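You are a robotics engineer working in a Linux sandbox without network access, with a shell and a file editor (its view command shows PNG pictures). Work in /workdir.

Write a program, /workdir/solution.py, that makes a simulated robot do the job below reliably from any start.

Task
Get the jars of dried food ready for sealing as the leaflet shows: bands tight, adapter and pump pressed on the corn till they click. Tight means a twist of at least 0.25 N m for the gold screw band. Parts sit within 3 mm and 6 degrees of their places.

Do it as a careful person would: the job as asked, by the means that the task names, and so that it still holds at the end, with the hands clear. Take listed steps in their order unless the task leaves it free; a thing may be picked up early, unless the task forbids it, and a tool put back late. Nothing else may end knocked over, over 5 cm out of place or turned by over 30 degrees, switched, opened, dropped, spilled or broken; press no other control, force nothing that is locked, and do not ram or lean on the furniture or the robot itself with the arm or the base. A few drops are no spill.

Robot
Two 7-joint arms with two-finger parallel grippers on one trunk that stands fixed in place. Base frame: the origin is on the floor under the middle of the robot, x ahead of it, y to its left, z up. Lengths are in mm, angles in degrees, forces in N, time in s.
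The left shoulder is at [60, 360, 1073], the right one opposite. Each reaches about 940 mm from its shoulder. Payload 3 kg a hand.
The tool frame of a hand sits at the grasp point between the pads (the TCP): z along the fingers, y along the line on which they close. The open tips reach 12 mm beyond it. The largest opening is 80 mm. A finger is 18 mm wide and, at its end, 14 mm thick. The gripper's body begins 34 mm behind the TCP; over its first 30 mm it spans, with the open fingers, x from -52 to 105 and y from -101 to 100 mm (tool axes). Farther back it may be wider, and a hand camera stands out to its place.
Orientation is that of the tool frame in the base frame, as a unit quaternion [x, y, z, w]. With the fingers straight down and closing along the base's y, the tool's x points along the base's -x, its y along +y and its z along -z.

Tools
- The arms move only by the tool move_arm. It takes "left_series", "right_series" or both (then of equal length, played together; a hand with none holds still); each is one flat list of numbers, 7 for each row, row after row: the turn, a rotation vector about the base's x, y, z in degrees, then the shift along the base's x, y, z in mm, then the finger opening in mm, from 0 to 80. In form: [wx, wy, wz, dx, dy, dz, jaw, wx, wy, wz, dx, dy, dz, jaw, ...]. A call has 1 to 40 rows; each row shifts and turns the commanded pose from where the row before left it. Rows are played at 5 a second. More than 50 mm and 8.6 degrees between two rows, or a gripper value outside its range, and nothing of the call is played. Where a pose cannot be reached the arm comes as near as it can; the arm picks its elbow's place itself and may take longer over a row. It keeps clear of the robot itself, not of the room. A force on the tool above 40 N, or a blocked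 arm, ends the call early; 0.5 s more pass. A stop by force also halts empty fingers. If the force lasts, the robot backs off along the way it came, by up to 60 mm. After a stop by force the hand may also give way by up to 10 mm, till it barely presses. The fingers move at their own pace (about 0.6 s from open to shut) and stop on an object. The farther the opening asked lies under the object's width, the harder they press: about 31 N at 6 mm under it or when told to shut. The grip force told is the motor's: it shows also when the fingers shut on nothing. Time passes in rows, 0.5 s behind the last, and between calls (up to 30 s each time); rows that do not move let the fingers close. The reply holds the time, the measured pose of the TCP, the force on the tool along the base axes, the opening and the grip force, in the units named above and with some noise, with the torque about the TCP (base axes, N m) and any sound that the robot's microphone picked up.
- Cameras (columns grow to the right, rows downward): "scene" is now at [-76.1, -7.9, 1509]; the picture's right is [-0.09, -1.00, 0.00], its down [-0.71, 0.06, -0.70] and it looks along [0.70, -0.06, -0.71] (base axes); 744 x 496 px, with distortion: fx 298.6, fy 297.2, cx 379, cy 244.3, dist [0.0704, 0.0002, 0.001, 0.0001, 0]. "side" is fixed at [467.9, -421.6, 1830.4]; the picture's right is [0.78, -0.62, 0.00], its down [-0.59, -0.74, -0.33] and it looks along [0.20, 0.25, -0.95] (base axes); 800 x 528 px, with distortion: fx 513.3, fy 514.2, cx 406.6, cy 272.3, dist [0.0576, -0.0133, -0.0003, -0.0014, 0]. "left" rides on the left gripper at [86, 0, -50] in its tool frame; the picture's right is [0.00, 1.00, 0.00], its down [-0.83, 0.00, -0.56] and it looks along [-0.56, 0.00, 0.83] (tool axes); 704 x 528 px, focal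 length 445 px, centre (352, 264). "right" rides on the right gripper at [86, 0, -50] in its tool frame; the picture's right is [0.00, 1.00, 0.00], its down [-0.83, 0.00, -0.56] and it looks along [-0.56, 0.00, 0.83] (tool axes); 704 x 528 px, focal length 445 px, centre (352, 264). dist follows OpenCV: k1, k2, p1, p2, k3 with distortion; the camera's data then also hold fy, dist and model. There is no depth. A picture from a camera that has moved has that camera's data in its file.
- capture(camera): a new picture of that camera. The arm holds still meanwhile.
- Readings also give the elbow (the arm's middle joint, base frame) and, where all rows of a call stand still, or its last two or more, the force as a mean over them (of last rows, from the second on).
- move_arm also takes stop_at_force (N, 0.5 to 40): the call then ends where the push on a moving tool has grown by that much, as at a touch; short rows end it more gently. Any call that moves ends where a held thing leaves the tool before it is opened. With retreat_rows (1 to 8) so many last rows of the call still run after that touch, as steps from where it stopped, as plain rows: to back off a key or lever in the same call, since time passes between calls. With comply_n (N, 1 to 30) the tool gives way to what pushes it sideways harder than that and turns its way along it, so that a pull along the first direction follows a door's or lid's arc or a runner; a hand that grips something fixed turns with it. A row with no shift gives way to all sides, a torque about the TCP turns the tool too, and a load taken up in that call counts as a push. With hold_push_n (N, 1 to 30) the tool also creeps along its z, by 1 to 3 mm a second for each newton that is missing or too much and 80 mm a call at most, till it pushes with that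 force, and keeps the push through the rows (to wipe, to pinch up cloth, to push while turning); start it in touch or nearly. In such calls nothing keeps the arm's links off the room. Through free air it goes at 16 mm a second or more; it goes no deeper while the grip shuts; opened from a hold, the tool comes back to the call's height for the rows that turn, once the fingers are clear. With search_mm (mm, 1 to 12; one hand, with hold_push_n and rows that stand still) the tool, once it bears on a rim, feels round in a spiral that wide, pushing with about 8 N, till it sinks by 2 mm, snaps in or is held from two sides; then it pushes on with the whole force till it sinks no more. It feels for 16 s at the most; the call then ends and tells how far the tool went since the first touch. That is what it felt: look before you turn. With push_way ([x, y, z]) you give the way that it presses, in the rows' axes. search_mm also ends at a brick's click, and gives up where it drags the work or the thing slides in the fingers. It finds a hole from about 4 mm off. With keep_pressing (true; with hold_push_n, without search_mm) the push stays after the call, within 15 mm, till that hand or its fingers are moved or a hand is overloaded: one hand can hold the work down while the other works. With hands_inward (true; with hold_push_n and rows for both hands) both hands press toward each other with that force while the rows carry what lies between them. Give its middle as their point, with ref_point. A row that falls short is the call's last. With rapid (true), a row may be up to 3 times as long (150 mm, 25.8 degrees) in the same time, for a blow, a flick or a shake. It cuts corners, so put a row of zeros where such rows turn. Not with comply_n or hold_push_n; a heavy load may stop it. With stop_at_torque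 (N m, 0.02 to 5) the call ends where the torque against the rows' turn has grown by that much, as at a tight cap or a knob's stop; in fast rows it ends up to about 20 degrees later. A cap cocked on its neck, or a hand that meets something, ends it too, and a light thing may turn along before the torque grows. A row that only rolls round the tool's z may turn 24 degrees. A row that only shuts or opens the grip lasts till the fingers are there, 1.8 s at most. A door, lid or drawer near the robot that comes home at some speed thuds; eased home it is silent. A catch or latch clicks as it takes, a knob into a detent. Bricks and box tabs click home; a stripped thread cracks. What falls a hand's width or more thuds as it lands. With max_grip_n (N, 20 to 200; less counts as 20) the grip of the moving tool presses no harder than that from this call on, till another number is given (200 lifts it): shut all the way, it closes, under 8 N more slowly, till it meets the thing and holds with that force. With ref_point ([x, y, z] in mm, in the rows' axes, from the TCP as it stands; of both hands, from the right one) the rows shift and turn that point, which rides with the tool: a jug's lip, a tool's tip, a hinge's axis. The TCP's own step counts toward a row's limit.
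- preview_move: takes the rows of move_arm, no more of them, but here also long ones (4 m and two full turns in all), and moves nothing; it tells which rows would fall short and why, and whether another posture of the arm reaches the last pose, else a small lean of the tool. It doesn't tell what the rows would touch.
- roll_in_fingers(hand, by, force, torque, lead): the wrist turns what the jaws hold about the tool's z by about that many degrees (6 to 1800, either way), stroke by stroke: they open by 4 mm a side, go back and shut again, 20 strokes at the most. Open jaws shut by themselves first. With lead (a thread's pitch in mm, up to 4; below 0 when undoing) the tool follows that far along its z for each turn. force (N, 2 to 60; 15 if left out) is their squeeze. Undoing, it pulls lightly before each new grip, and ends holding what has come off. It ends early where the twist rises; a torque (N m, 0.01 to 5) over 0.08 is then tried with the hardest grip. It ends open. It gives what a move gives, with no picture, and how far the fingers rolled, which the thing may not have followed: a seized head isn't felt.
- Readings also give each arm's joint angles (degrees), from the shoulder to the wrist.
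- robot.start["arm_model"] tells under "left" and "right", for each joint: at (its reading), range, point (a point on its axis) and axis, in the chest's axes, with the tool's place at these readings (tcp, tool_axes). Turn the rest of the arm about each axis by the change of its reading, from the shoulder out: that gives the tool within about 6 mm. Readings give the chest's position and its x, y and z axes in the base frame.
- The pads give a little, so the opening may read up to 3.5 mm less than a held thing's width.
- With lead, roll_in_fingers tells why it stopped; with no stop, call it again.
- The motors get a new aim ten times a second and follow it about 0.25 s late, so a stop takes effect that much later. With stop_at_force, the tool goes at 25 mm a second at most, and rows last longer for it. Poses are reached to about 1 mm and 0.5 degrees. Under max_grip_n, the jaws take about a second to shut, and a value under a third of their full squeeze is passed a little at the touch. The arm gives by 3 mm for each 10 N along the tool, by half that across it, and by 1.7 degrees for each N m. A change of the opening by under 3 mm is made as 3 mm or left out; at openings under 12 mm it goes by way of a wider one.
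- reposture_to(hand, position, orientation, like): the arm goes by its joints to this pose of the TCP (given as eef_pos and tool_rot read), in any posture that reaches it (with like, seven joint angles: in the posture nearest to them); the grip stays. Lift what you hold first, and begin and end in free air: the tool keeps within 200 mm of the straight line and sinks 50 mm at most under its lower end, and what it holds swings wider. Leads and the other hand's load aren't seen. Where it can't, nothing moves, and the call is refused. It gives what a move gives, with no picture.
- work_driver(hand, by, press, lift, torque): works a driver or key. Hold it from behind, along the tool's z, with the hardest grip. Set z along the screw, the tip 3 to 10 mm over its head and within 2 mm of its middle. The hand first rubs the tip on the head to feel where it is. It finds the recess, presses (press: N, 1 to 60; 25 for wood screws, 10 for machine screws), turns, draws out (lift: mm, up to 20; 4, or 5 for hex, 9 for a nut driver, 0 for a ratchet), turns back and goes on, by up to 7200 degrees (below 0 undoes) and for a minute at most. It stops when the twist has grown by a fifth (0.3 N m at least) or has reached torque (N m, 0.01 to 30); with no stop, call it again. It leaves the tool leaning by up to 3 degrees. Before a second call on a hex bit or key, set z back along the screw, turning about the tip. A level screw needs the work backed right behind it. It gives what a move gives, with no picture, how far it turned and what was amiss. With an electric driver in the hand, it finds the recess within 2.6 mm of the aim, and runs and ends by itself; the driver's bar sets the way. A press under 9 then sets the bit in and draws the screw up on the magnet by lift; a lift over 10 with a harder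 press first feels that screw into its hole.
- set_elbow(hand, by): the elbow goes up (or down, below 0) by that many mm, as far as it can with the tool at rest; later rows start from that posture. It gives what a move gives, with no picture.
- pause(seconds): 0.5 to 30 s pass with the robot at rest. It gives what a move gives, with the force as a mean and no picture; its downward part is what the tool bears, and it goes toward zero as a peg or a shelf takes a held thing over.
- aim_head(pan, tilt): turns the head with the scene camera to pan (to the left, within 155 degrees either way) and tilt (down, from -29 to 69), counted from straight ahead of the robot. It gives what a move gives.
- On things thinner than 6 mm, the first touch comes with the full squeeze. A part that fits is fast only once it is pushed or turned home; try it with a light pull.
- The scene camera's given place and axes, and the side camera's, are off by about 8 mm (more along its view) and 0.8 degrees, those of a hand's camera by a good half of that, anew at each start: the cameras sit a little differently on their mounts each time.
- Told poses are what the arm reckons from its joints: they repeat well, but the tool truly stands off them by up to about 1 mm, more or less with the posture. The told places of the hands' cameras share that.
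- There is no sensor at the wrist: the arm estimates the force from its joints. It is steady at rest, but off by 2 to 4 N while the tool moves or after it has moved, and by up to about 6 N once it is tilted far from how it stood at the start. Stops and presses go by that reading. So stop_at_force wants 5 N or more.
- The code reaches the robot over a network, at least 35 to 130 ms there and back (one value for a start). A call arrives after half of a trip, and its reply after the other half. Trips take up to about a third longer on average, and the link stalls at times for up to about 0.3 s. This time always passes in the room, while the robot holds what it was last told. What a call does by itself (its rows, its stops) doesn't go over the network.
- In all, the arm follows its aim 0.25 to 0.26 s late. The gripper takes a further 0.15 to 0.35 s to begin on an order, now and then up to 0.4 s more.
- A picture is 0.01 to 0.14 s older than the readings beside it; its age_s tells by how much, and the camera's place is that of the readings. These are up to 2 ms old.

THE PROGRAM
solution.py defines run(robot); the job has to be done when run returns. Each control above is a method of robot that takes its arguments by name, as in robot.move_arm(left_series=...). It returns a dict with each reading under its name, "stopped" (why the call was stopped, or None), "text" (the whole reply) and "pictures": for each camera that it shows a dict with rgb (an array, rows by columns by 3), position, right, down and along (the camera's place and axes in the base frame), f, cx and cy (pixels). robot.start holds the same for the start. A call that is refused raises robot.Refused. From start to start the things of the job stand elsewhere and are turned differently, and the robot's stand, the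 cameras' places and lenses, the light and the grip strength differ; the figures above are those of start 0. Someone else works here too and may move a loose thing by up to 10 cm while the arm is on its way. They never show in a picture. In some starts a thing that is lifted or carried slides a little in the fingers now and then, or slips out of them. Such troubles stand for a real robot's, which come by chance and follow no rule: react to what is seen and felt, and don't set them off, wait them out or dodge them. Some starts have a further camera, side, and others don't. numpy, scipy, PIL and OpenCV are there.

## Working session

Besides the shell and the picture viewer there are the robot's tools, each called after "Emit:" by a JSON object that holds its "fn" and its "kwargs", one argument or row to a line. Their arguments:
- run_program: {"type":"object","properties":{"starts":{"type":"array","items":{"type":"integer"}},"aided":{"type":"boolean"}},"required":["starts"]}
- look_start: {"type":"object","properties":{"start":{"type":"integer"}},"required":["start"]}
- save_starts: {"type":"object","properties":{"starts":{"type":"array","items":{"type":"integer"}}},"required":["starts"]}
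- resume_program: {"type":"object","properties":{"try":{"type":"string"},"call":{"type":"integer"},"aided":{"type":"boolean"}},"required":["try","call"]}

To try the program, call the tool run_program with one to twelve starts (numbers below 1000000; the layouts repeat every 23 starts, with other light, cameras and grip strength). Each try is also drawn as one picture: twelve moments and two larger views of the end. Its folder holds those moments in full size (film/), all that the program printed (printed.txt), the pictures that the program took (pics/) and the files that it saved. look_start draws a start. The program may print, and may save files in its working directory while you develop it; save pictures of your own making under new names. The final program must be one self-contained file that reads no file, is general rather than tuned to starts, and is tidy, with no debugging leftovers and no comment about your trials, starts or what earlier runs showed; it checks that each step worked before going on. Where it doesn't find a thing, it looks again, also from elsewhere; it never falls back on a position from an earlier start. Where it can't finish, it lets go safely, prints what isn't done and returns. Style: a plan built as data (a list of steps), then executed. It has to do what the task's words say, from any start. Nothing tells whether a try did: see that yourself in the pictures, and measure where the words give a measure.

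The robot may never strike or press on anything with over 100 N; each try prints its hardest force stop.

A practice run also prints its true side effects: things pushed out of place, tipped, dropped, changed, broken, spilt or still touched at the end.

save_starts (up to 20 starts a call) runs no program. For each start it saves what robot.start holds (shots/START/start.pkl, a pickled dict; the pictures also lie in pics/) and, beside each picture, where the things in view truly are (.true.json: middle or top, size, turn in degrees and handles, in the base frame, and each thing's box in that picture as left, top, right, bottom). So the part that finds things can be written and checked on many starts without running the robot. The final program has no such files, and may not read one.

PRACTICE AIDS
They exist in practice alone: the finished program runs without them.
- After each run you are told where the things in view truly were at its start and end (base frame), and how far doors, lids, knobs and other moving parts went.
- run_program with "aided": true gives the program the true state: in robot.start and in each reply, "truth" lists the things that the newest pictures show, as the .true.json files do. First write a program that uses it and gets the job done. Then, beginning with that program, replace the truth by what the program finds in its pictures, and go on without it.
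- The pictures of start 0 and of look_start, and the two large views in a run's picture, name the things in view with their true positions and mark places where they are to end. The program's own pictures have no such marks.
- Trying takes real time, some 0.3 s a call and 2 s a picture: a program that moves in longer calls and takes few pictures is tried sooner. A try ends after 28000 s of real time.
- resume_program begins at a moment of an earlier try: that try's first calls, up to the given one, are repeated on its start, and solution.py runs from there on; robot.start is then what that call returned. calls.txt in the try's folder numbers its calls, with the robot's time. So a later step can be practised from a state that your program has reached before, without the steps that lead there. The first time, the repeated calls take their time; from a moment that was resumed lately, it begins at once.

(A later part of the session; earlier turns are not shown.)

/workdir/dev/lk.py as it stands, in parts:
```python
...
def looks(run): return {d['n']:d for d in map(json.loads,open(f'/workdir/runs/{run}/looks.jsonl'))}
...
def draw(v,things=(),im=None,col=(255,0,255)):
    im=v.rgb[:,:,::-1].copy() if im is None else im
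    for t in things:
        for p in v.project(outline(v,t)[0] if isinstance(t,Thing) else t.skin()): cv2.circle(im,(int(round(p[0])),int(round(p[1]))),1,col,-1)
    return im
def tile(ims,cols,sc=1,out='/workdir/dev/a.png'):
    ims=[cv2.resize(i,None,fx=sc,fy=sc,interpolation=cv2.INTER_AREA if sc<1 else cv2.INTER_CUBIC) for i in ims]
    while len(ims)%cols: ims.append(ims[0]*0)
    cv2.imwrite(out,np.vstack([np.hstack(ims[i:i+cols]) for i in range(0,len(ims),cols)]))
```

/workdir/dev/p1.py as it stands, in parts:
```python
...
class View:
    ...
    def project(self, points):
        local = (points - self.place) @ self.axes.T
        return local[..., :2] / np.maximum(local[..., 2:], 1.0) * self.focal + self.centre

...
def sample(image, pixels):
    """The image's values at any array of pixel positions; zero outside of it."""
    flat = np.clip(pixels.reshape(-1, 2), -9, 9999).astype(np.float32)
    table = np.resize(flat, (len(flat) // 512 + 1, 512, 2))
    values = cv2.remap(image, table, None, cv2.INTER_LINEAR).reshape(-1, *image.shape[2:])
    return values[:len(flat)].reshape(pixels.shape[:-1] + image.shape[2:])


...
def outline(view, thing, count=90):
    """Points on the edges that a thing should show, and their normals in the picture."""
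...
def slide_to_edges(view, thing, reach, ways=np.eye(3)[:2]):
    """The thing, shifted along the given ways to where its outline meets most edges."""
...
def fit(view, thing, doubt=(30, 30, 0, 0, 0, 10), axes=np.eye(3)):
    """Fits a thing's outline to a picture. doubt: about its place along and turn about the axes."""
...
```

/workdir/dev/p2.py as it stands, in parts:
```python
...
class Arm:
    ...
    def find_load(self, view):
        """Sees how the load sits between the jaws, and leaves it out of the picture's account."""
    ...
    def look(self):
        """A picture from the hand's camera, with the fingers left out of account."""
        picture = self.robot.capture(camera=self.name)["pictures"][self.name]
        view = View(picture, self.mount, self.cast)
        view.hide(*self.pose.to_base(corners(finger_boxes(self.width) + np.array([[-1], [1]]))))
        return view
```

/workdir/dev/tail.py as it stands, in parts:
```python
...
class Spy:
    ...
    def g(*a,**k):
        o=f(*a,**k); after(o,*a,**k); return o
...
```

```bash
cd /workdir/dev; cat p1.py
```

```text
"""Gets four jars of dried food ready for sealing, in the order of the leaflet.

Lengths are in mm, angles in degrees and forces in N, all in the robot's base frame.
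"""
from collections import Counter
from dataclasses import dataclass, field, replace
from itertools import product

import cv2
import numpy as np
from scipy.optimize import least_squares
from scipy.spatial.transform import Rotation

UP = np.array([0.0, 0.0, 1.0])

# ---------------------------------------------------------------------------------------------
# The parts
# ---------------------------------------------------------------------------------------------

TABLE = 740.0           # height of the table's top
TRAY = 4.4              # a tray's floor over the table
TRAY_RIM = 11.0
TRAY_HALF = (166.0, 155.0)
LID_STAND = 12.0        # a lid's stand over the tray
PUMP_STAND = 11.0       # the nozzle of the pump in its stand, over the tray
BOARD = 19.0            # the holder's board over the table
THREAD = 4.8            # how far a band goes down as it is screwed on
RING_PITCH = 114.6
RING_CORNERS = {"peas": (-1, 1), "corn": (-1, -1), "carrots": (1, 1), "beets": (1, -1)}
FOODS = tuple(RING_CORNERS)
PARTS = Counter(FOODS, absorber=4, lid=4, band=3, adapter=1, pump=1)

# How high each part's foot ends over the board, and on what it sits.
LEVELS = {**dict.fromkeys(FOODS, 0.0), "absorber": 68.0, "lid": 96.7, "band": 84.0,
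          "adapter": 80.2, "pump": 121.2}

# Colour classes: ranges of hue and saturation in the plane (log R/G, log B/G).
COLOURS = {
    "wood": (-62, -44, 0.27, 0.66),
    "gold": (-105, -63, 0.20, 1.30),
    "teal": (152, 200, 0.16, 0.50),
    "peas": (-128, -93, 0.35, 2.00),
    "corn": (-92, -64, 0.40, 2.00),
    "carrots": (-50, -15, 0.35, 2.00),
    "beets": (-5, 45, 0.15, 2.00),
    "peas ring": (-140, -108, 0.45, 2.00),
    "corn ring": (-104, -69, 0.50, 3.00),
    "carrots ring": (-62, -35, 0.60, 3.00),
    "beets ring": (22, 60, 0.40, 2.00),
}
WOOD_CHROMA = np.array([0.26, -0.36], np.float32)
SEEN = 0.62             # how well a thing's edges have to match a picture


@dataclass(frozen=True)
class Shape:
    """A round part, as circles (radius, height, ...) about its axis.

    A slope is that of the surface's normal: 90 along the axis, 0 straight out.
    """
    hull: tuple         # (radius, height): their convex hull is the outline
    rims: tuple         # (radius, height, slope): edges on the surface
    patches: tuple      # (radius, height, slope, colour): what it looks like
    beside: tuple       # (radius, height, colour): where that colour has to end
    height: float
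    crisp: float        # the share of its edges that a good picture shows

    @property
    def radius(self):
        return max(radius for radius, _ in self.hull)


def jar_shape(food):
    return Shape(hull=((36.6, 5), (36.6, 71), (34.8, 80), (34.2, 91), (32.3, 97.3)),
                 rims=((32.3, 97.3, 90), (29.6, 98, 90), (30.5, 64, 90),
                       (36.8, 25, 0), (36.8, 50, 0)),
                 patches=tuple((r, 66, 90, c) for r in (8, 17, 25) for c in (food, "grainy")),
                 beside=((48, 66, food), (52, 66, "grainy")), height=98, crisp=0.7)


def ring_shape(food):
    colour = food + " ring"
    return Shape(hull=((43.7, 0), (43.7, 18.5)), rims=((43.7, 18.5, 90),),
                 patches=((41.5, 18.5, 90, colour),),
                 beside=((57, 10, colour),), height=18.5, crisp=0.9)


SHAPES = {
    "absorber": Shape(hull=((18, 1.5), (18, 14.5), (16.6, 16)),
                      rims=((18, 5, 0), (18, 11, 0)),
                      patches=((5, 16, 90, "bright"), (13, 16, 90, "bright")),
                      beside=((23, 9, "bright"),), height=16, crisp=0.85),
    "lid": Shape(hull=((33.9, 0.8), (33.5, 3)), rims=((29.6, 3, 90), (26.6, 1.8, 90)),
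                 patches=tuple((r, 3, 90, "gold") for r in (6, 15, 24, 31)),
                 beside=((41, 3, "gold"),), height=3, crisp=0.9),
    "band": Shape(hull=((36.2, 0.5), (36, 14.5), (34.8, 17)), rims=((28.5, 17, 90),),
                  patches=((32, 17, 90, "gold"),),
                  beside=((8, 9, "gold"), (48, 9, "gold")), height=17, crisp=0.95),
    "adapter": Shape(hull=((42.8, 1), (42.7, 18), (39.7, 25)),
                     rims=((5.5, 49.5, 90), (16.15, 51, 90)),
                     patches=((11, 51, 90, "teal"), (26, 30, 90, "teal"), (36, 26, 90, "teal")),
                     beside=((56, 14, "teal"),), height=51, crisp=0.85),
    "stand": Shape(hull=((26.6, 0), (26.6, 19)), rims=((17.2, 19, 90), (26.6, 19, 90)),
                   patches=((22, 19, 90, "teal"),),
                   beside=((38, 10, "teal"),), height=19, crisp=0.85),
    "pump": Shape(hull=((11, 10), (20, 22), (20.2, 41), (20.2, 76.5), (20, 97), (17, 100)),
                  rims=((20.2, 41, 0), (20.2, 76.5, 0), (8, 100.5, 90), (17, 100, 90)),
                  patches=((20, 30, 0, "white"), (20, 48, 0, "teal"), (20, 69, 0, "teal"),
                           (20, 88, 0, "white"), (13, 100, 90, "white"), (3, 100, 90, "teal")),
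                  beside=((31, 58, "teal"),), height=100, crisp=0.75),
    **{food: jar_shape(food) for food in FOODS},
    **{food + " ring": ring_shape(food) for food in FOODS},
}


@dataclass(eq=False)
class Thing:
    """A part and its pose: the middle of its foot, and the axis from there to its top."""
    kind: str
    foot: np.ndarray
    axis: np.ndarray = field(default_factory=UP.copy)
    edges: float = 0.0      # how well its edges matched the picture: about 1 at best
    colour: float = 0.0     # how well its colours did

    @property
    def shape(self):
        return SHAPES[self.kind]

    @property
    def middle(self):
        return self.at(self.shape.height / 2)

    @property
    def top(self):
        return self.at(self.shape.height)

    @property
    def tilt(self):
        return float(np.degrees(np.arccos(min(self.axis[2], 1))))

    @property
    def score(self):
        return 2 * self.edges + self.colour

    def at(self, height):
        return self.foot + height * self.axis

    def over(self, point, rise=0.0):
        """The same thing with its foot over a point, and higher by rise."""
        return replace(self, foot=at_height(point, self.foot[2] + rise))

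    def overlaps(self, other):
        """Whether the two claim the same place, as seen from above."""
        if {self.kind, other.kind} == {"pump", "stand"}:
            return False
        mine, theirs = (np.linspace(t.at(0.2 * t.shape.height), t.at(0.85 * t.shape.height), 5)
                        for t in (self, other))
        gap = np.linalg.norm((mine[:, None] - theirs)[..., :2], axis=-1).min()
        return gap < 0.75 * (self.shape.radius + other.shape.radius)

    def skin(self):
        """Points on its surface, for keeping clear of it."""
        circles = list(self.shape.hull) + [rim[:2] for rim in self.shape.rims]
        for (r0, h0), (r1, h1) in zip(self.shape.hull, self.shape.hull[1:]):
            circles += [(max(r0, r1), h) for h in np.arange(h0 + 12, h1, 12)]
        circles += [(r / 2, h) for r, h in (self.shape.hull[0], self.shape.hull[-1])]
        rounds = [self.at(h) + r * spokes(self.axis, 20) for r, h in circles]
        return np.concatenate(rounds + [[self.foot]])


# ---------------------------------------------------------------------------------------------
# Geometry
# ---------------------------------------------------------------------------------------------

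def unit(v):
    return v / np.maximum(np.linalg.norm(v, axis=-1, keepdims=True), 1e-9)


def turn(rotation_vector):
    return Rotation.from_rotvec(rotation_vector, degrees=True).as_matrix()


def turn_between(before, after):
    return Rotation.from_matrix(after @ before.T).as_rotvec(degrees=True)


def heading(degrees):
    angle = np.radians(degrees)
    return np.stack([np.cos(angle), np.sin(angle), 0 * angle], -1)


def bearing(v):
    return float(np.degrees(np.arctan2(v[1], v[0])))


def wrap(degrees):
    return (degrees + 180) % 360 - 180


def apart(a, b):
    """The distance of two points as seen from above."""
    return float(np.hypot(a[0] - b[0], a[1] - b[1]))


def at_height(point, z):
    return np.array([point[0], point[1], z], float)


def spokes(axis, count):
    """Unit vectors evenly spread round an axis."""
    first = unit(np.cross([0, 1, 0] if abs(axis[2]) > 0.7 else UP, axis))
    flat = heading(np.arange(count) * 360 / count)
    return flat[:, :1] * first + flat[:, 1:2] * np.cross(axis, first)


def grid(xs, ys, z):
    x, y = np.meshgrid(xs, ys, indexing="ij")
    return np.stack([x, y, np.full(x.shape, float(z))], -1)


@dataclass(frozen=True, eq=False)
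class Pose:
    """A place and an orientation of the tool."""
    position: np.ndarray
    rotation: np.ndarray

    def shifted(self, by):
        return Pose(self.position + by, self.rotation)

    def backed(self, by):
        """The pose drawn back along the fingers."""
        return self.shifted(-by * self.rotation[:, 2])

    def raised_to(self, z):
        return Pose(at_height(self.position, max(z, self.position[2])), self.rotation)

    def turned(self, rotation_vector, pivot):
        change = turn(rotation_vector)
        return Pose(pivot + change @ (self.position - pivot), change @ self.rotation)

    def to_base(self, points):
        return self.position + points @ self.rotation.T

    def to_tool(self, points):
        return (points - self.position) @ self.rotation

    def holding(self, thing):
        """The thing in the tool's frame."""
        return replace(thing, foot=self.to_tool(thing.foot), axis=thing.axis @ self.rotation)

    def carrying(self, load):
        """The load in the base frame."""
        return replace(load, foot=self.to_base(load.foot), axis=self.rotation @ load.axis)


@dataclass(frozen=True, eq=False)
class Slab:
    """A rectangle on the table: a tray or the holder's board. middle is level with its edge."""
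    middle: np.ndarray
    yaw: float
    half: tuple = (118.0, 115.0)

    def point(self, x, y):
        return self.middle + x * heading(self.yaw) + y * heading(self.yaw + 90)

    def distance(self, points):
        """How far these points lie outside of it, as seen from above."""
        return (abs((points - self.middle) @ turn(self.yaw * UP))[..., :2] - self.half).max(-1)

    def skin(self, inset=0.0):
        corners = [self.point(x * (self.half[0] - inset), y * (self.half[1] - inset))
                   for x, y in ((1, 1), (-1, 1), (-1, -1), (1, -1), (1, 1))]
        return np.concatenate([np.linspace(a, b, 80) for a, b in zip(corners, corners[1:])])


def ring_of(holder, food):
    return Thing(food + " ring", holder.point(*np.multiply(RING_CORNERS[food], RING_PITCH / 2)))


# ---------------------------------------------------------------------------------------------
# Seeing
# ---------------------------------------------------------------------------------------------

def chroma(rgb):
    logs = np.log(cv2.GaussianBlur(rgb.astype(np.float32), (0, 0), 0.9) + 6)
    return logs[..., [0, 2]] - logs[..., [1]]


def colour_cast(pictures):
    """The colour of the light as a camera shows it, judged by the wood in its pictures."""
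    tones = np.concatenate([chroma(p["rgb"])[(p["rgb"].max(-1) < 245) & (p["rgb"].max(-1) > 70)][::7]
                            for p in pictures])
    wood = np.array([0.34, -0.48])
    for reach in (0.2, 0.12, 0.1):
        near = np.linalg.norm(tones - wood, axis=1) < reach
        if near.any():
            wood = np.median(tones[near], axis=0)
    return (wood - WOOD_CHROMA).astype(np.float32)


class View:
    """A hand camera's picture. mount corrects the camera's told place: a shift and a turn."""

    def __init__(self, picture, mount, cast):
        self.picture = picture
        self.rgb = np.asarray(picture["rgb"])
        self.focal = picture["f"]
        self.centre = np.array([picture["cx"], picture["cy"]])
        self.cast = cast
        self.remount(mount)
        lab = cv2.cvtColor(self.rgb.astype(np.float32) / 255, cv2.COLOR_RGB2Lab)
        self.lab = cv2.GaussianBlur(lab, (0, 0), 0.8)
        self.slopes = [cv2.Sobel(self.lab, -1, *order, scale=1 / 8) for order in ((1, 0), (0, 1))]
        tone = chroma(self.rgb) - cast
        self.hue = np.degrees(np.arctan2(tone[..., 1], tone[..., 0]))
        self.saturation = np.linalg.norm(tone, axis=-1)
        self.clear = np.pad(np.ones(np.array(self.hue.shape) - 6, np.float32), 3)
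        self.masks = {}

    def remount(self, mount):
        told = np.array([self.picture[key] for key in ("right", "down", "along")])
        self.place = np.asarray(self.picture["position"]) + mount[:3] @ told
        self.axes = turn(mount[3:]) @ told

    def project(self, points):
        local = (points - self.place) @ self.axes.T
        return local[..., :2] / np.maximum(local[..., 2:], 1.0) * self.focal + self.centre

    def lift(self, pixels, z):
        """The points at height z that show at these pixels."""
        flat = (np.asarray(pixels, float) - self.centre) / self.focal
        rays = np.concatenate([flat, np.ones_like(flat[..., :1])], -1) @ self.axes
        return self.place + rays * (z - self.place[2]) / np.minimum(rays[..., 2:], -1e-3)

    def without(self, clouds):
        """The clear part of the picture, less what lies behind these clouds of points."""
        clear = self.clear.copy()
        for points in clouds:
            pixels = np.clip(self.project(points), -3000, 3000).astype(np.int32)
            cv2.fillConvexPoly(clear, cv2.convexHull(pixels), 0)
            cv2.polylines(clear, [cv2.convexHull(pixels)], True, 0, 7)
        return clear

    def hide(self, *clouds):
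        self.clear = self.without(clouds)

    def mask(self, colour):
        if colour not in self.masks:
            self.masks[colour] = self.classify(colour).astype(np.float32)
        return self.masks[colour]

    def classify(self, colour):
        light = self.lab[..., 0]
        if colour == "grainy":
            along, across = (slope[..., 0] / (light + 15) for slope in self.slopes)
            xx, yy, xy = (cv2.GaussianBlur(m, (0, 0), 4)
                          for m in (along * along, across * across, along * across))
            return xx + yy - np.hypot(xx - yy, 2 * xy) > 0.0004
        if colour == "bright":
            around = cv2.blur(cv2.blur(light, (111, 111)), (111, 111))
            return self.mask("white") * (light > np.minimum(1.08 * around, 98))
        if colour == "white":
            warm = (abs(wrap(self.hue + 60)) < 70) & (self.saturation < 0.17)
            return ((warm | (self.saturation < 0.11)) & (light > 25)) | (self.rgb.min(-1) > 232)
        low, high, pale, deep = COLOURS[colour]
        return (((self.hue - low) % 360 < high - low)
                & (self.saturation > pale) & (self.saturation < deep))


def sample(image, pixels):
    """The image's values at any array of pixel positions; zero outside of it."""
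    flat = np.clip(pixels.reshape(-1, 2), -9, 9999).astype(np.float32)
    table = np.resize(flat, (len(flat) // 512 + 1, 512, 2))
    values = cv2.remap(image, table, None, cv2.INTER_LINEAR).reshape(-1, *image.shape[2:])
    return values[:len(flat)].reshape(pixels.shape[:-1] + image.shape[2:])


def facing(view, points, out, axis, slope):
    normal = out * np.cos(np.radians(slope)) + axis * np.sin(np.radians(slope))
    return (unit(view.place - points) * normal).sum(-1)


def colour_match(view, shape, feet, axis):
    """How well the colours fit a part at each of these places: 1 at best."""
    out = spokes(axis, 16)
    feet = feet[..., None, :]
    counts = {}
    for radius, height, slope, colour in shape.patches:
        points = feet + radius * out + height * axis
        pixels = view.project(points)
        faces = facing(view, points, out, axis, slope) > 0.25
        shown = faces * sample(view.clear, pixels)
        count = np.sum([shown * sample(view.mask(colour), pixels), shown, faces], -1)
        counts[colour] = counts.get(colour, 0) + count
    match = np.min([hits / np.maximum(shown, 0.6 * due + 1)
                    for hits, shown, due in counts.values()], axis=0)
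    spill = 0
    for radius, height, colour in shape.beside:
        pixels = view.project(feet + radius * out + height * axis)
        shown = sample(view.clear, pixels)
        share = (shown * sample(view.mask(colour), pixels)).sum(-1) / (shown.sum(-1) + 1)
        spill = np.maximum(spill, share)
    return match * (1 - spill ** 2)


def outline(view, thing, count=90):
    """Points on the edges that a thing should show, and their normals in the picture."""
    out = spokes(thing.axis, 72)
    cloud = np.concatenate([thing.at(h) + r * out for r, h in thing.shape.hull])
    pixels = view.project(cloud)
    order = cv2.convexHull(pixels.astype(np.float32), returnPoints=False)[:, 0]
    order = np.append(order, order[0])
    sides = np.diff(pixels[order], axis=0)
    run = np.append(0, np.cumsum(np.linalg.norm(sides, axis=1) + 1e-6))
    marks = (np.arange(count) + 0.5) * run[-1] / count
    points = [np.stack([np.interp(marks, run, c) for c in cloud[order].T], -1)]
    tangents = [sides[np.searchsorted(run, marks) - 1]]
    for radius, height, slope in thing.shape.rims:
        rim = thing.at(height) + radius * out
        faces = facing(view, rim, out, thing.axis, slope) > 0.2
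        pixels = view.project(rim)
        points.append(rim[faces])
        tangents.append((np.roll(pixels, -1, 0) - np.roll(pixels, 1, 0))[faces])
    return np.concatenate(points), unit(np.concatenate(tangents))[:, ::-1] * [1, -1]


def edge_strength(view, pixels, normals):
    """How strongly the picture changes along the normals, and not across them."""
    du, dv = (sample(slope, pixels) for slope in view.slopes)
    along = np.linalg.norm(du * normals[..., :1] + dv * normals[..., 1:], axis=-1)
    across = np.linalg.norm(du * normals[..., 1:] - dv * normals[..., :1], axis=-1)
    return np.maximum(along - 1.5 * across, 0) * (sample(view.clear, pixels) > 0.99)


def match_edges(view, thing, reach):
    """Pairs the outline with edges about reach pixels off: points, normals, pixels, share."""
    points, normals = outline(view, thing)
    pixels = view.project(points)
    offsets = np.arange(-2 * reach, 2 * reach + 0.1, 0.25)
    strength = edge_strength(view, pixels[:, None] + offsets[:, None] * normals[:, None],
                             normals[:, None])
    strength = cv2.GaussianBlur(strength, (7, 1), 1.5)
    peak = np.zeros(strength.shape, bool)
    peak[:, 1:-1] = (strength[:, 1:-1] > strength[:, :-2]) & (strength[:, 1:-1] >= strength[:, 2:])
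    merit = peak * (strength > 0.6) * np.sqrt(strength) * np.exp(-0.5 * (offsets / reach) ** 2)
    found = merit.max(1) > 0
    offset = offsets[merit.argmax(1)]
    shown = max((sample(view.clear, pixels) > 0.99).sum(), 0.5 * len(points))
    share = (found & (abs(offset) < 1.3)).sum() / shown / thing.shape.crisp
    return points[found], normals[found], (pixels + offset[:, None] * normals)[found], share


def slide_to_edges(view, thing, reach, ways=np.eye(3)[:2]):
    """The thing, shifted along the given ways to where its outline meets most edges."""
    points, normals = outline(view, thing, 60)
    steps = np.linspace(-reach, reach, 2 * min(int(reach / 0.7), 12) + 1)
    shifts = np.array(list(product(steps, repeat=len(ways)))) @ ways
    strength = edge_strength(view, view.project(points + shifts[:, None]), normals)
    return replace(thing, foot=thing.foot + shifts[(strength / (strength + 2)).sum(1).argmax()])


def fit(view, thing, doubt=(30, 30, 0, 0, 0, 10), axes=np.eye(3)):
    """Fits a thing's outline to a picture. doubt: about its place along and turn about the axes."""
    doubt = np.maximum(doubt, 0.01)
    guess, pivot = thing, thing.middle

    def moved(points, change):
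        return pivot + axes @ change[:3] + (points - pivot) @ turn(axes @ change[3:]).T

    change = np.zeros(6)
    for reach in (3, 2, 1.5, 1):
        points, normals, pixels, _ = match_edges(view, thing, reach)
        first = pivot + (points - pivot - axes @ change[:3]) @ turn(axes @ change[3:])
        now = view.project(points)
        rows = np.stack([((view.project(moved(first, change + step)) - now) * normals).sum(1) * 100
                         for step in np.eye(6) / 100], 1)
        misses, step = ((pixels - now) * normals).sum(1), np.zeros(6)
        for _ in range(5):
            weighted = rows.T * 0.3 / (1 + ((misses - rows @ step) / (0.5 * reach)) ** 2)
            step = np.linalg.solve(weighted @ rows + np.diag(doubt ** -2),
                                   weighted @ misses - change / doubt ** 2)
        change = change + step
        thing = replace(guess, foot=moved(guess.foot, change),
                        axis=turn(axes @ change[3:]) @ guess.axis)
    return replace(thing, edges=match_edges(view, thing, 1)[3],
                   colour=float(colour_match(view, thing.shape, thing.foot, thing.axis)))


def sight(view, thing, reach=10):
    """The thing as a picture shows it, within reach of where it should be; None if it does not."""
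    guess = slide_to_edges(view, thing, reach)
    best = max(fit(view, thing), fit(view, guess), key=lambda level: level.edges)
    if best.edges < SEEN or thing.foot[2] < TABLE + BOARD or thing.kind == "pump":
        askew = fit(view, guess, (30, 30, 5, 5, 5, 10))
        best = askew if askew.edges > best.edges + 0.15 else best
    if thing.kind in ("lid", "absorber") and best.edges + best.colour < 1.05:
        return None
    return best if best.edges >= SEEN else None


def end_match(view, pump):
    """How well the picture shows the pump's two ends, which tell the way it points."""
    points, normals = outline(view, pump)
    ends = abs((points - pump.foot) @ pump.axis - 58) > 38
    strength = edge_strength(view, view.project(points[ends]), normals[ends])
    return (strength / (strength + 2)).mean()


def right_way_round(views, thing):
    """A lying pump looks much the same from either end: this tries both."""
    if thing.kind != "pump" or thing.axis[2] > 0.5:
        return thing
    return max(thing, replace(thing, foot=thing.at(117), axis=-thing.axis), key=lambda pump: sum(
        end_match(view, fit(view, slide_to_edges(view, pump, 3))) for view in views))


def resting_poses(kind):
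    """The ways a part may rest: the height of its middle over the floor, and its axis."""
    shape = SHAPES[kind]
    poses = [(shape.height / 2, UP)]
    if kind == "lid":
        poses += [(shape.height / 2 + LID_STAND, UP)]
    if kind == "pump":
        poses += [(shape.height / 2 + PUMP_STAND, UP)]
        poses += [(shape.radius, heading(angle)) for angle in range(0, 360, 15)]
    return poses


def find(view, kind, floors, most=8):
    """What looks like this kind of part and rests on one of these floor points."""
    shape = SHAPES[kind]
    guesses = []
    for height, axis in resting_poses(kind):
        middles = floors + height * UP
        middles = middles[(sample(view.clear, view.project(middles)) > 0)
                          & (unit(view.place - middles)[:, 2] > 0.3)]
        feet = middles - axis * shape.height / 2
        if kind == "pump":
            feet = feet[sample(view.mask("teal"), view.project(feet + 58 * axis))
                        + abs(axis[2]) > 0]
        match = colour_match(view, shape, feet, axis) if len(feet) else np.zeros(1)
        for _ in range(most):
            best = match.argmax()
            if match[best] < 0.4:
                break
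            gaps = np.linalg.norm(feet - feet[best], axis=1)
            level_with_it = (gaps < 0.6 * shape.radius) & (match > match[best] - 0.04)
            guesses.append(Thing(kind, feet[level_with_it].mean(0), axis, colour=match[best]))
            match[gaps < 1.3 * shape.radius] = 0
    guesses = sorted(guesses, key=lambda guess: -guess.colour)[:2 * most]
    things = [fit(view, slide_to_edges(view, guess, 8)) for guess in guesses]
    return [thing for thing in things if thing.edges > 0.7 and thing.colour > 0.45]


def find_parts(views, kinds, floors):
    """The parts that these pictures show. Of two in one place, the one seen more often counts."""
    sightings = [[thing for kind in kinds for thing in find(view, kind, floors)] for view in views]

    def support(thing):
        return thing.score + sum(
            max([other.score - 1.5 for other in seen if other.kind == thing.kind
                 and np.linalg.norm(other.foot - thing.foot) < 4], default=0)
            for seen in sightings)

    kept = []
    for thing in sorted(sum(sightings, []), key=support, reverse=True):
        if not any(thing.overlaps(other) for other in kept):
            kept.append(right_way_round(views, thing))
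    return kept


def find_holder(view):
    """Where the colours of the holder's four rings match best, and how well: 1 at best."""
    step = 4
    feet = grid(np.arange(400, 1050, step), np.arange(-500, 450, step), TABLE + BOARD)
    maps = {food: colour_match(view, SHAPES[food + " ring"], feet, UP).astype(np.float32)
            for food in FOODS}
    found = []
    for yaw in range(0, 360, 2):
        match = 0
        for food in FOODS:
            x, y, _ = ring_of(Slab(np.zeros(3), yaw), food).foot / step
            match = match + cv2.warpAffine(maps[food], np.array([[1, 0, -y], [0, 1, -x]]),
                                           feet.shape[1::-1]) / len(FOODS)
        match = cv2.GaussianBlur(match, (0, 0), 0.6)
        found.append((Slab(feet.reshape(-1, 3)[match.argmax()], yaw), float(match.max())))
    return max(found, key=lambda entry: entry[1])


def rings_in(view, holder, reach, rise):
    """The rings that a picture shows well, each fitted by itself."""
    rings = {food: fit(view, slide_to_edges(view, ring_of(holder, food), reach),
                       (30, 30, rise, 0, 0, 0)) for food in FOODS}
    return {food: ring for food, ring in rings.items() if ring.edges > 0.5 and ring.colour > 0.4}


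def holder_under(rings):
    """The holder's pose that goes with two or more of its rings."""
    seen = np.array([complex(*ring.foot[:2]) for ring in rings.values()])
    model = np.array([complex(*RING_CORNERS[food]) for food in rings]) * RING_PITCH / 2
    yaw = np.angle(np.vdot(model - model.mean(), seen))
    middle = (seen - model * np.exp(1j * yaw)).mean()
    return Slab(np.array([middle.real, middle.imag, TABLE + BOARD]), np.degrees(yaw))


def calibrate(views, holder):
    """The camera's mount and the holder's pose that explain the rings in all these pictures."""
    def unpack(values):
        return values[:6], Slab(holder.middle + [*values[6:8], 0], holder.yaw + values[8])

    def misses(values, pairs):
        mount, board = unpack(values)
        errors = [mount / [5, 5, 8, 0.6, 0.6, 0.6]]
        for view, food, offsets, normals, pixels in pairs:
            view.remount(mount)
            seen = view.project(ring_of(board, food).foot + offsets)
            errors.append(((seen - pixels) * normals).sum(1))
        return np.concatenate(errors)

    values = np.zeros(9)
    for reach, rise in ((20, 8), (6, 2), (2, 0.5)):
        mount, board = unpack(values)
        pairs = []
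        for view in views:
            view.remount(mount)
            for food, ring in rings_in(view, board, reach, rise).items():
                points, normals, pixels, _ = match_edges(view, ring, 1)
                top = points[:, 2] > ring.middle[2]
                pairs.append((view, food, points[top] - ring.foot, normals[top], pixels[top]))
        result = least_squares(misses, values, args=(pairs,), loss="soft_l1", f_scale=0.5)
        values = result.x
    return (*unpack(values), len(pairs), float(np.median(abs(result.fun))))


def find_tray(views, cells):
    """Where a tray's rim best parts the wood from the rest on a grid, and how well: 1 at best."""
    step = cells[1, 0, 0] - cells[0, 0, 0]
    shown = [sample(view.clear, view.project(cells)) for view in views]
    votes = [1 - 2 * sample(view.mask("wood"), view.project(cells)) for view in views]
    metal = (np.multiply(shown, votes).sum(0) / np.maximum(sum(shown), 1)).astype(np.float32)
    around = grid(*[np.arange(-250 // step, 250 // step + 1) * step] * 2, 0)
    found = []
    for yaw in range(180):
        outside = Slab(np.zeros(3), yaw, TRAY_HALF).distance(around)
        template = -np.sign(outside) * (abs(outside) < 12)
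        match = cv2.filter2D(metal, -1, template / abs(template).sum(), borderType=cv2.BORDER_CONSTANT)
        found.append((Slab(cells.reshape(-1, 3)[match.argmax()], yaw, TRAY_HALF), float(match.max())))
    return max(found, key=lambda entry: entry[1])
```

```bash
cd /workdir/dev; cat lk.py; cat tail.py; cat mk.py; ls /workdir; ls -d /workdir/*/041*
```

```text
"""replays the looks of a run offline"""
import json,glob,sys,time,os
exec(''.join(open(f'/workdir/dev/p{i}.py').read() for i in (1,2,3,4)))
np.set_printoptions(precision=1,suppress=True,linewidth=170)
_t=open('/workdir/dev/tail.py').read(); exec(_t[_t.index('KIND='):_t.index('class Spy')]); exec(_t[_t.index('def T2'):_t.index('def hook')])
class O: pass
SPY=O()
def pic(f):
    d=json.load(open(f[:-4]+'.json')); d={k:(np.array(v) if isinstance(v,list) else v) for k,v in d.items()}; d['rgb']=cv2.imread(f)[:,:,::-1].copy(); return d
def looks(run): return {d['n']:d for d in map(json.loads,open(f'/workdir/runs/{run}/looks.jsonl'))}
import pickle; _r=O(); _r.start=pickle.load(open('/workdir/shots/0/start.pkl','rb')); _r.start['pictures']={k:{'rgb':np.full((9,9,3),99,np.uint8)} for k in ('left','right')}
def look(run,n):
    d=looks(run)[n]; job=Job(_r); restore(job,d['state']); a=getattr(job,d['arm']); a.pose=a.aim=Pose(*map(np.array,d['pose'])); a.width=d['width']
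    fs=sorted(glob.glob(f'/workdir/runs/{run}/pics/*t.png'),key=lambda f:int(os.path.basename(f).split('_')[0])); ns=list(looks(run)); p=pic(fs[ns.index(n)-len(ns)]); _r.capture=lambda camera:{'pictures':{camera:p}}
    SPY.truth=d['truth']; return job,a,a.look()
def true(kind,near):
    c=min((np.array(q['centre']) for q in SPY.truth if KIND.get(q['name'],'pump' if 'pump' in q['name'] else '')==kind),key=lambda c:np.linalg.norm(c-near))
    return Thing(kind,c-SHAPES[kind].height/2*UP)
def draw(v,things=(),im=None,col=(255,0,255)):
    im=v.rgb[:,:,::-1].copy() if im is None else im
    for t in things:
        for p in v.project(outline(v,t)[0] if isinstance(t,Thing) else t.skin()): cv2.circle(im,(int(round(p[0])),int(round(p[1]))),1,col,-1)
    return im
def tile(ims,cols,sc=1,out='/workdir/dev/a.png'):
    ims=[cv2.resize(i,None,fx=sc,fy=sc,interpolation=cv2.INTER_AREA if sc<1 else cv2.INTER_CUBIC) for i in ims]
    while len(ims)%cols: ims.append(ims[0]*0)
    cv2.imwrite(out,np.vstack([np.hstack(ims[i:i+cols]) for i in range(0,len(ims),cols)]))


# ======== dev only ========
import json, traceback, time
np.set_printoptions(precision=1,suppress=True,linewidth=200)
LOG=None
def log(*a):
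    global LOG
    LOG=LOG or open('log.txt','w'); print(*a,file=LOG,flush=True)
KIND={'gold jar lid':'lid','gold screw band':'band','oxygen absorber':'absorber','teal jar adapter':'adapter',**{'jar of dried '+f:f for f in FOODS}}
class Spy:
    def __init__(s,r):
        s.r=r; s.start=dict(r.start); s.Refused=r.Refused; s.n=0; s.truth=[]; s.looks=open('looks.jsonl','w')
        if 'left' not in (s.start.get('pictures') or {}) or 'right' not in s.start['pictures']: s.start['pictures']={k:{'rgb':np.full((9,9,3),99,np.uint8)} for k in ('left','right')}
    def __getattr__(s,n):
        def f(**k):
            o=getattr(s.r,n)(**k); s.n+=1; s.last=o
            if n=='capture':
                s.truth=o.get('truth') or []; a={b.name:b for b in JOB.arms}.get(k['camera']); log(f' #{s.n} LOOK {k["camera"]}')
                if a: print(json.dumps(dict(n=s.n,arm=a.name,width=a.width,pose=[a.pose.position.tolist(),a.pose.rotation.tolist()],state=dump(JOB),truth=[{q:t[q] for q in t if q in('name','centre','yaw','size','tilt')} for t in s.truth]),default=lambda x:np.asarray(x).tolist()),file=s.looks,flush=True)
            else:
                h=k.get('hand') or ('left' if 'left_series' in k else 'right'); g=lambda q:np.array(o[h+'_'+q])
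                opt={q:v for q,v in k.items() if 'series' not in q and q not in('push_way','position','orientation','like','hand')}
                extra=[l for l in o['text'].splitlines() if 'heard' in l or 'search' in l or 'felt' in l]
                log(f' #{s.n} {o["clock"]:.0f}s {h[0]} {n[:4]}{len(k.get(h+"_series",[]))//7}',*[f'{q}={v}' for q,v in opt.items()],g('eef_pos'),'F',g('contact_force').round().astype(int),'Tz %.2f w %.1f'%(g('wrist_torque')[2],g('gripper_width')),'j3 %d ey %d'%(g('joint angles')[2],g('elbow')[1]),(o['stopped'] or '').replace('stopped in ','').replace(' hand)',')').replace('the force on the tool changed by as much','TOUCH')[:46],*extra)
            return o
        return f
def T2(t): return t and [t.kind,t.foot.tolist(),t.axis.tolist()]
def S2(s): return s and [s.middle.tolist(),float(s.yaw),list(map(float,s.half))]
def dump(job):
    sc=job.scene
    return dict(holder=S2(sc.holder),trays=[S2(t) for t in sc.trays],loose=[T2(t) for t in sc.loose],stacks={f:[T2(t) for t in s] for f,s in sc.stacks.items()},arms={a.name:dict(mount=a.mount.tolist(),cast=a.cast.tolist(),jaw=float(a.jaw),load=T2(a.load)) for a in job.arms})
def restore(job,d):
    T=lambda t: t and Thing(t[0],np.array(t[1]),np.array(t[2])); S=lambda s: s and Slab(np.array(s[0]),s[1],tuple(s[2])); sc=job.scene
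    sc.holder=S(d['holder']); sc.trays=[S(t) for t in d['trays']]; sc.loose=[T(t) for t in d['loose']]
    if 'stacks' in d: sc.stacks={f:[T(t) for t in s] for f,s in d['stacks'].items()}
    elif sc.holder:
        sc.set_holder(sc.holder)
        for f in FOODS: sc.stacks[f]+=[sc.place(k,f) for k in d['done'][f]]
    for a in job.arms:
        e=d['arms'][a.name]; a.mount=np.array(e['mount']); a.cast=np.array(e['cast'],np.float32); a.jaw=e['jaw']; a.load=T(e['load'])
def err(t):
    c=[np.array(q['centre']) for q in SPY.truth if KIND.get(q['name'],'pump' if 'pump' in q['name'] else '')==t.kind]
    if not c: return ''
    e=min((t.middle-q for q in c),key=np.linalg.norm)
    return f'err {e}' if np.linalg.norm(e)<25 else ''
def show(t): return t and f'{t.kind} {t.middle} tilt {np.linalg.norm(swing(UP,t.axis)):.1f}@{bearing(t.axis):.0f} e{t.edges:.2f} c{t.colour:.2f} {err(t)}'
def hook(owner,name,after):
    f=owner[name] if isinstance(owner,dict) else getattr(owner,name)
    def g(*a,**k):
        o=f(*a,**k); after(o,*a,**k); return o
    owner.__setitem__(name,g) if isinstance(owner,dict) else setattr(owner,name,g)
G=globals()
hook(Job,'survey',lambda o,j,a,t: log('   survey',a.name,t,' '.join(f'{t.kind[:4]}{t.edges:.1f}'+(f'{t.middle}@{bearing(t.axis):.0f}' if t.kind=='pump' else '') for t in j.scene.loose if (t.middle[1]-j.scene.holder.middle[1])*a.side>0)))
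hook(Job,'twist',lambda o,j,*a: log('   twist',('b',*a[1:]),'%.2f'%o))
hook(Trouble,'__init__',lambda o,s,m: log('   !! TROUBLE',m))
hook(Job,'find_band',lambda o,*a: log('   band',show(o)))
hook(G,'sight',lambda o,v,t,*a,**k: a==(7,) or log('   sight',show(o) or f'NONE {t.kind} {t.middle}',o and f'moved {o.middle-t.middle}'))
hook(G,'plan_pull',lambda o,*a: log('   pull',o))
hook(G,'find_holder',lambda o,*a: log('   holder',o[0].middle,o[0].yaw,round(o[1],2)))
hook(G,'holder_under',lambda o,r: log('   holder_under',o.middle,round(o.yaw,1),len(r)))
hook(G,'calibrate',lambda o,*a: log('   cal',np.round(o[0],2).tolist(),o[1].middle,round(o[1].yaw,1),o[2],round(o[3],2)))
hook(G,'plan_grasp',lambda o,s,a,t,p: log('   grasp %.0f'%o.cost,o.arm and (o.arm.name,o.thing.middle,'lean %.0f roll %.0f'%(lean_of(o.pose),o.arm.wrist(o.pose)[1]))))
hook(Arm,'find_load',lambda o,a,v: log('   load',a.load.at(HOLDS[a.load.kind].grips[0][0]),'pitch %.1f'%np.degrees(np.arctan2(a.load.axis[0],-a.load.axis[2])),show(a.pose.carrying(a.load))))
_attempt=attempt
def attempt(job,step,refused):
    global JOB
    JOB=job
    if RESUME and step is PLAN[0]: restore(job,RESUME['state'])
    log(f'== {step.title} (call {SPY.n})'); print(json.dumps(dict(call=SPY.n,title=step.title,state=dump(job))),file=open('steps.jsonl','a'))
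    try: ok=_attempt(job,step,refused)
    except Exception: print(traceback.format_exc()[-900:]); return False
    return ok
_run=run
def run(robot):
    global SPY
    SPY=Spy(robot)
    if RESUME: SPY.n=RESUME['call']; del PLAN[:[s.title for s in PLAN].index(RESUME['title'])]
    if STOP: del PLAN[[STOP in s.title for s in PLAN].index(True):]
    _run(SPY)
import sys,json,argparse
a=argparse.ArgumentParser(); a.add_argument('run',nargs='?'); a.add_argument('title',nargs='?'); a.add_argument('--stop'); a.add_argument('--extra'); a.add_argument('--final',action='store_true'); a=a.parse_args()
D='/workdir/dev/'; s=''.join(open(D+f'p{i}.py').read() for i in (1,2,3,4))
if not a.final:
    r=a.run and [d for d in map(json.loads,open(f'/workdir/runs/{a.run}/steps.jsonl')) if a.title in d['title']][0]
    if r: print('resume at call',r['call'],r['title'])
    s+=open(D+'tail.py').read()+f'\nRESUME={r!r}\nSTOP={a.stop!r}\n'+(open(D+a.extra).read() if a.extra else '')
compile(s,'s','exec'); open('/workdir/solution.py','w').write(s)
dev
pics
runs
shots
solution.py
start0
/workdir/runs/041_start11
/workdir/runs/041_start12
/workdir/runs/041_start13
/workdir/runs/041_start14
/workdir/runs/041_start15
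/workdir/runs/041_start16
```

```bash
cd /workdir/dev; cat > t.py <<'E'
from lk import *
ims=[]
L=looks('041_start12'); print([n for n in L if n>500])
for n in (505,519):
    job,a,v=look('041_start12',n)
    a.find_load(v)
    seat=job.scene.seat('corn')
    f=fit(v,seat); g=fit(v,slide_to_edges(v,seat,10))
    print(f.edges,f.colour,f.foot-seat.foot,g.edges,g.foot-seat.foot)
    pts,_=outline(v,seat); print((sample(v.clear,v.project(pts))>.99).mean())
    im=draw(v,[seat]); im=(im*(0.5+0.5*v.clear[...,None])).astype(np.uint8)
    ims+= [im]
ims[1]=v.rgb[:,:,::-1].copy()
tile(ims,2)
E
python t.py; cat p2.py
```

```text
[505, 508, 510, 512, 514, 516, 519, 522, 524, 526, 528, 530, 533, 536, 538, 540, 542, 544, 547, 550, 552, 554, 556, 558, 561, 564, 566, 568, 570, 572, 575, 578, 580, 582, 584, 586, 589, 592, 594, 596, 598, 600, 603]
0.21116138763197587 0.1342281848192215 [ 0.9 -0.2  0. ] 0.21116138763197587 [ 0.9 -0.2  0. ]
0.10683760683760683
0.21116138763197587 0.07340604066848755 [ 0.3  1.8 -0. ] 0.1809954751131222 [-6.7 -8.9  0. ]
0.10256410256410256


# ---------------------------------------------------------------------------------------------
# Moving
# ---------------------------------------------------------------------------------------------

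OPEN = 80.0                                 # the jaws' widest opening
FULL_SQUEEZE = 200                          # as a limit of the grip, this lifts it
REACH = 712.0                               # from the shoulder to the middle of the wrist
UPPER_ARM, FOREARM = 326.6, 392.8
WRIST_SPAN = 148.0                          # how far the tool may roll from its middle position
CAMERA = np.array([86.0, 0.0, -50.0])       # the hand camera in the tool's frame
CAMERA_AXIS = np.array([-0.5624, 0.0, 0.8268])
FINGER_EDGE = np.array([-9.0, 0.0, 12.0])   # of the shut fingers' tips, away from the camera
HAND_BODY = np.array([[(-24, -102, -60), (24, 102, -34)], [(-33, -102, -100), (33, 102, -60)],
                      [(-53, -20, -86), (114, 20, -44)], [(-48, -48, -290), (48, 48, -100)]])


class Trouble(Exception):
    """Something did not go as it should."""


def attitude(yaw, pitch=0.0):
    """Fingers down, the camera toward the robot at yaw 0. A negative pitch lifts the camera."""
    return turn([0, 0, yaw]) @ turn([0, 180 - pitch, 0])


def watching(target, distance, rotation):
    """The pose of this orientation in which the camera looks at a target."""
    return Pose(target - rotation @ (CAMERA + distance * CAMERA_AXIS), rotation)


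def swing(start, end):
    """The shortest turn that takes one direction to another."""
    axis = np.cross(start, end)
    angle = np.degrees(np.arctan2(np.linalg.norm(axis), start @ end))
    return angle * (unit(axis) if np.linalg.norm(axis) > 1e-6 else spokes(start, 1)[0])


def lean_of(pose):
    return float(np.linalg.norm(swing(-UP, pose.rotation[:, 2])))


def finger_boxes(opening):
    """The fingers as boxes (low corner, high corner) in the tool's frame."""
    half = opening / 2
    finger = np.array([[(-9, half, -10), (9, half + 14.5, 12)],
                       [(-11, half + 3, -34), (11, half + 27, -10)]])
    return np.concatenate([finger, np.sort(finger * [1, -1, 1], axis=1)])


def hand_boxes(opening):
    return np.concatenate([finger_boxes(opening), HAND_BODY])


def corners(boxes):
    return boxes[:, list(product((0, 1), repeat=3)), [0, 1, 2]]


def clearance(pose, opening, points):
    """How near the hand comes to any of these points."""
    boxes = hand_boxes(opening)
    local = pose.to_tool(points)[:, None]
    outside = np.maximum(np.maximum(boxes[:, 0] - local, local - boxes[:, 1]), 0)
    return float(np.sqrt((outside ** 2).sum(-1).min(initial=1e4)))


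class Arm:
    """One arm with its gripper and camera. aim is the commanded pose, pose the measured one."""

    def __init__(self, robot, name):
        self.robot, self.name = robot, name
        self.side = 1 if name == "left" else -1
        self.shoulder = np.array([60.0, 360.0 * self.side, 1073.0])
        self.mount = np.zeros(6)
        self.cast = colour_cast([robot.start["pictures"][name]])
        self.load = None
        self.heard = ""
        self.read(robot.start)
        self.aim, self.jaw = self.pose, OPEN

    def read(self, reply):
        rotation = Rotation.from_quat(reply[f"{self.name}_tool_rot"]).as_matrix()
        self.pose = Pose(np.array(reply[f"{self.name}_eef_pos"], float), rotation)
        self.joints = list(reply[f"{self.name}_joint angles"])
        self.width = reply[f"{self.name}_gripper_width"]
        self.force = np.array(reply[f"{self.name}_contact_force"], float)
        self.torque = np.array(reply[f"{self.name}_wrist_torque"], float)
        self.stopped = reply["stopped"]
        self.heard += " ".join(line for line in reply["text"].splitlines() if "heard" in line)

    # -- what it can reach

    def middle_yaw(self, position):
        return bearing(position - self.shoulder) - 45 * self.side

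    def posture(self, pose):
        """With the elbow up: the wrist's distance from the shoulder, its bend and its roll."""
        fingers = pose.rotation[:, 2]
        forearm = last_joint = pose.position - 207 * fingers - self.shoulder
        for _ in range(3):
            offset = unit(forearm - (forearm @ fingers) * fingers)
            wrist = last_joint - 88 * offset
            length, ahead = np.linalg.norm(wrist), unit(at_height(wrist, 0))
            cosine = (length ** 2 + FOREARM ** 2 - UPPER_ARM ** 2) / (2 * length * FOREARM)
            dip = 0.21 + np.arccos(min(cosine, 1)) - np.arcsin(wrist[2] / length)
            forearm = np.cos(dip) * ahead - np.sin(dip) * UP
        downward = np.degrees(-fingers @ (np.sin(dip) * ahead + np.cos(dip) * UP))
        sideways = 40 * (fingers[0] * ahead[1] - fingers[1] * ahead[0]) ** 2
        return length, downward + sideways, wrap(bearing(-offset @ pose.rotation) + 45 * self.side)

    def slack(self, pose):
        """How far this pose is from the arm's limits; below 0 beyond them."""
        length, bend, roll = self.posture(pose)
        return min(REACH - length, 3 * (bend - 8), 2 * (WRIST_SPAN - abs(roll)))

    def wrist(self, pose):
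        """The tool's lean as a rotation vector, and its roll from the wrist's middle position."""
        lean = swing(-UP, pose.rotation[:, 2])
        yaw = bearing(-turn(-lean) @ pose.rotation[:, 0])
        roll = self.posture(pose)[2]
        return lean, roll + wrap(yaw - self.middle_yaw(pose.position) - roll)

    def posed(self, position, lean, roll):
        return Pose(position, turn(lean) @ attitude(self.middle_yaw(position) + roll))

    def upright(self, position, roll=0.0):
        return self.posed(position, np.zeros(3), roll)

    def across(self, position, line):
        """The upright pose in which the jaws shut along a line."""
        return self.upright(position, (bearing(line) - self.middle_yaw(position)) % 180 - 90)

    def pointing(self, target, distance, roll):
        """A pose that points the fingers at a target, as upright as the arm's length allows."""
        sideways = unit(np.cross(target - self.shoulder, UP))
        poses = [self.posed(target + distance * turn(lean * sideways) @ UP, lean * sideways, roll)
                 for lean in range(0, 50, 5)]
        return next((pose for pose in poses if self.slack(pose) > 30), poses[-1])

    def viewpoint(self, target, distance):
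        """A pose from which the camera looks down on a target."""
        def cost(pose):
            slant = np.linalg.norm(swing(-UP, pose.rotation @ CAMERA_AXIS))
            outward = pose.rotation[:, 2] @ unit(at_height(target - self.shoulder, 0))
            return (slant + 0.4 * lean_of(pose) + 5 * max(0, 30 - self.slack(pose))
                    + 0.05 * abs(self.wrist(pose)[1]) + 50 * max(0, -outward))

        return min((watching(target, distance, attitude(yaw, pitch))
                    for yaw in range(0, 360, 15) for pitch in (0, -12, -24)), key=cost)

    # -- motion

    def path(self, start, end, stride=35.0, twist=8.0):
        """Poses on the straight way between two poses, turning the way the wrist can."""
        first, last = (np.hstack([pose.position, *self.wrist(pose)]) for pose in (start, end))
        change = last - first
        swung = self.middle_yaw(end.position) - self.middle_yaw(start.position)
        count = max(np.linalg.norm(change[:3]) / stride,
                    (np.linalg.norm(change[3:6]) + abs(change[6] + swung) + abs(swung) / 3) / twist)
        steps = np.linspace(first, last, int(count) + 2)[1:]
        return [self.posed(step[:3], step[3:6], step[6]) for step in steps]

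    def route(self, waypoints, stride):
        legs = zip((self.aim, *waypoints), waypoints)
        return [pose for start, end in legs for pose in self.path(start, end, stride)]

    def play(self, poses, **options):
        """Moves through these poses, one to a row. Tells whether the motion was stopped."""
        for first in range(0, len(poses), 40):
            rows = []
            for pose in poses[first:first + 40]:
                rows += [*turn_between(self.aim.rotation, pose.rotation),
                         *(pose.position - self.aim.position), self.jaw]
                self.aim = pose
            series = {f"{self.name}_series": [float(value) for value in rows]}
            self.read(self.robot.move_arm(**series, **options))
            self.follow_up()
            if self.stopped:
                return True
        return False

    def follow_up(self):
        """Draws the aim toward the measured pose, which scatters a little about the true aim."""
        shift = self.pose.position - self.aim.position
        twist = turn_between(self.aim.rotation, self.pose.rotation)
        lost = self.stopped or np.linalg.norm(shift) > 1.6 or np.linalg.norm(twist) > 1.2
        share = 1.0 if lost else 0.3
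        self.aim = self.aim.turned(share * twist, self.aim.position).shifted(share * shift)

    def move(self, *waypoints, stride=35.0):
        """Moves through free air."""
        stopped = self.play(self.route(waypoints, stride))
        self.check_load()
        if stopped:
            raise Trouble(f"the {self.name} arm was stopped: {self.stopped}")
        if np.linalg.norm(self.pose.position - waypoints[-1].position) > 12:
            raise Trouble(f"the {self.name} arm fell short")

    def feel(self, force, *waypoints):
        """Moves slowly and stops at a touch. Tells whether it touched."""
        touched = self.play(self.route(waypoints, 4.5), stop_at_force=force)
        self.check_load()
        return touched

    def probe(self, goal, short, spacing):
        """Feels its way down to a pose, or at most so far short of it. Where something is in the
        way, it tries at spots round about. Unlike rubbing, this does not shake the work."""
        for number in range(24):
            spot = goal.shifted(0.6 * spacing * np.sqrt(number) * heading(137.5 * number))
            if number:
                lifted = self.aim.shifted(2 * UP)
                self.move(lifted, spot.raised_to(lifted.position[2]))
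            self.feel(6, spot)
            if self.pose.position[2] < goal.position[2] + short:
                return
        raise Trouble(f"the {self.load.kind} does not go down to its seat")

    def push(self, force, poses=None, brace=0 * UP, **options):
        """Presses down, at rest or on the way through these poses, and then eases off.

        Under such a load the arm gives upward and outward, so the rows draw it inward. brace is
        a further shift, made once the push has built up. Returns the last twist on the tool.
        """
        outward = 0.11 * force * unit(at_height(self.aim.position - self.shoulder, 0))
        poses = [pose.shifted(brace * np.clip(row / 6 - 0.5, 0, 1) - outward * min(1, row / 3))
                 for row, pose in enumerate(poses or [self.aim] * 8, 1)]
        if self.play(poses, hold_push_n=force, push_way=[0, 0, -1], **options):
            return options["stop_at_torque"] if "torque" in self.stopped else self.torque[2]
        twist = self.torque[2]
        eased = self.aim.shifted(0.5 * force * UP + 0.85 * (outward - brace))
        self.play(self.path(self.aim, eased, 3))
        return twist

    def travel(self, goal, ceiling):
        """Goes to a pose with the hand and its load above the ceiling on the way."""
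        points = corners(hand_boxes(OPEN)).reshape(-1, 3)
        if self.load:
            points = np.concatenate([points, self.load.skin()])
        hang = max(-(points @ pose.rotation[2]).min()
                   for pose in [self.aim] + self.path(self.aim, goal))
        height = ceiling + hang
        self.move(self.aim.raised_to(height), goal.raised_to(height), goal)

    def raise_elbow(self):
        """Takes the elbow back to straight up. The hand may swing meanwhile."""
        like = [-bearing(self.aim.position - self.shoulder), 0, 0, 120, 0, 60, self.joints[6]]
        self.read(self.robot.reposture_to(
            hand=self.name, position=self.aim.position.tolist(), like=like,
            orientation=Rotation.from_matrix(self.aim.rotation).as_quat().tolist()))
        self.follow_up()

    def set_jaws(self, opening, **options):
        self.jaw = opening
        for _ in range(3):
            before = self.width
            self.play([self.aim] * 2, **options)
            if abs(self.width - opening) < 2 or abs(self.width - before) < 0.6:
                break

    def grip(self, pose, width, squeeze=FULL_SQUEEZE):
        """Feels its way to a pose and shuts the jaws on something of this width."""
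        self.feel(8, pose.backed(-0.8 * pose.to_tool(self.aim.position)[2]), pose)
        if np.linalg.norm(self.pose.position - pose.position) > 3:
            raise Trouble("the fingers met something on their way in")
        opening = self.jaw
        self.set_jaws(0, max_grip_n=squeeze)
        shut = self.width
        if abs(shut - width) > 3:
            self.set_jaws(opening)
            raise Trouble(f"the jaws shut to {shut:.0f} mm instead of {width:.0f} mm")

    def release(self, opening):
        """Lets go and draws the hand back."""
        self.load = None
        self.set_jaws(opening)
        self.move(self.aim.backed(HOVER), stride=20)

    def find_load(self, view):
        """Sees how the load sits between the jaws, and leaves it out of the picture's account."""
        axes, thing = self.pose.rotation, self.pose.carrying(self.load)
        kept, slid = (fit(view, guess, (3, 0.2, 3, 0.3, 4, 0), axes)
                      for guess in (thing, slide_to_edges(view, thing, 5, axes.T[[0, 2]])))
        thing = slid if slid.edges > kept.edges + 0.15 else kept
        if thing.edges > 0.5:
            self.load = self.pose.holding(thing)
        view.hide(self.pose.carrying(self.load).skin())

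    def check_load(self):
        if self.load and self.width < HOLDS[self.load.kind].width - 6:
            kind, self.load = self.load.kind, None
            raise Trouble(f"the {kind} slipped out of the fingers")

    def look(self):
        """A picture from the hand's camera, with the fingers left out of account."""
        picture = self.robot.capture(camera=self.name)["pictures"][self.name]
        view = View(picture, self.mount, self.cast)
        view.hide(*self.pose.to_base(corners(finger_boxes(self.width) + np.array([[-1], [1]]))))
        return view
```

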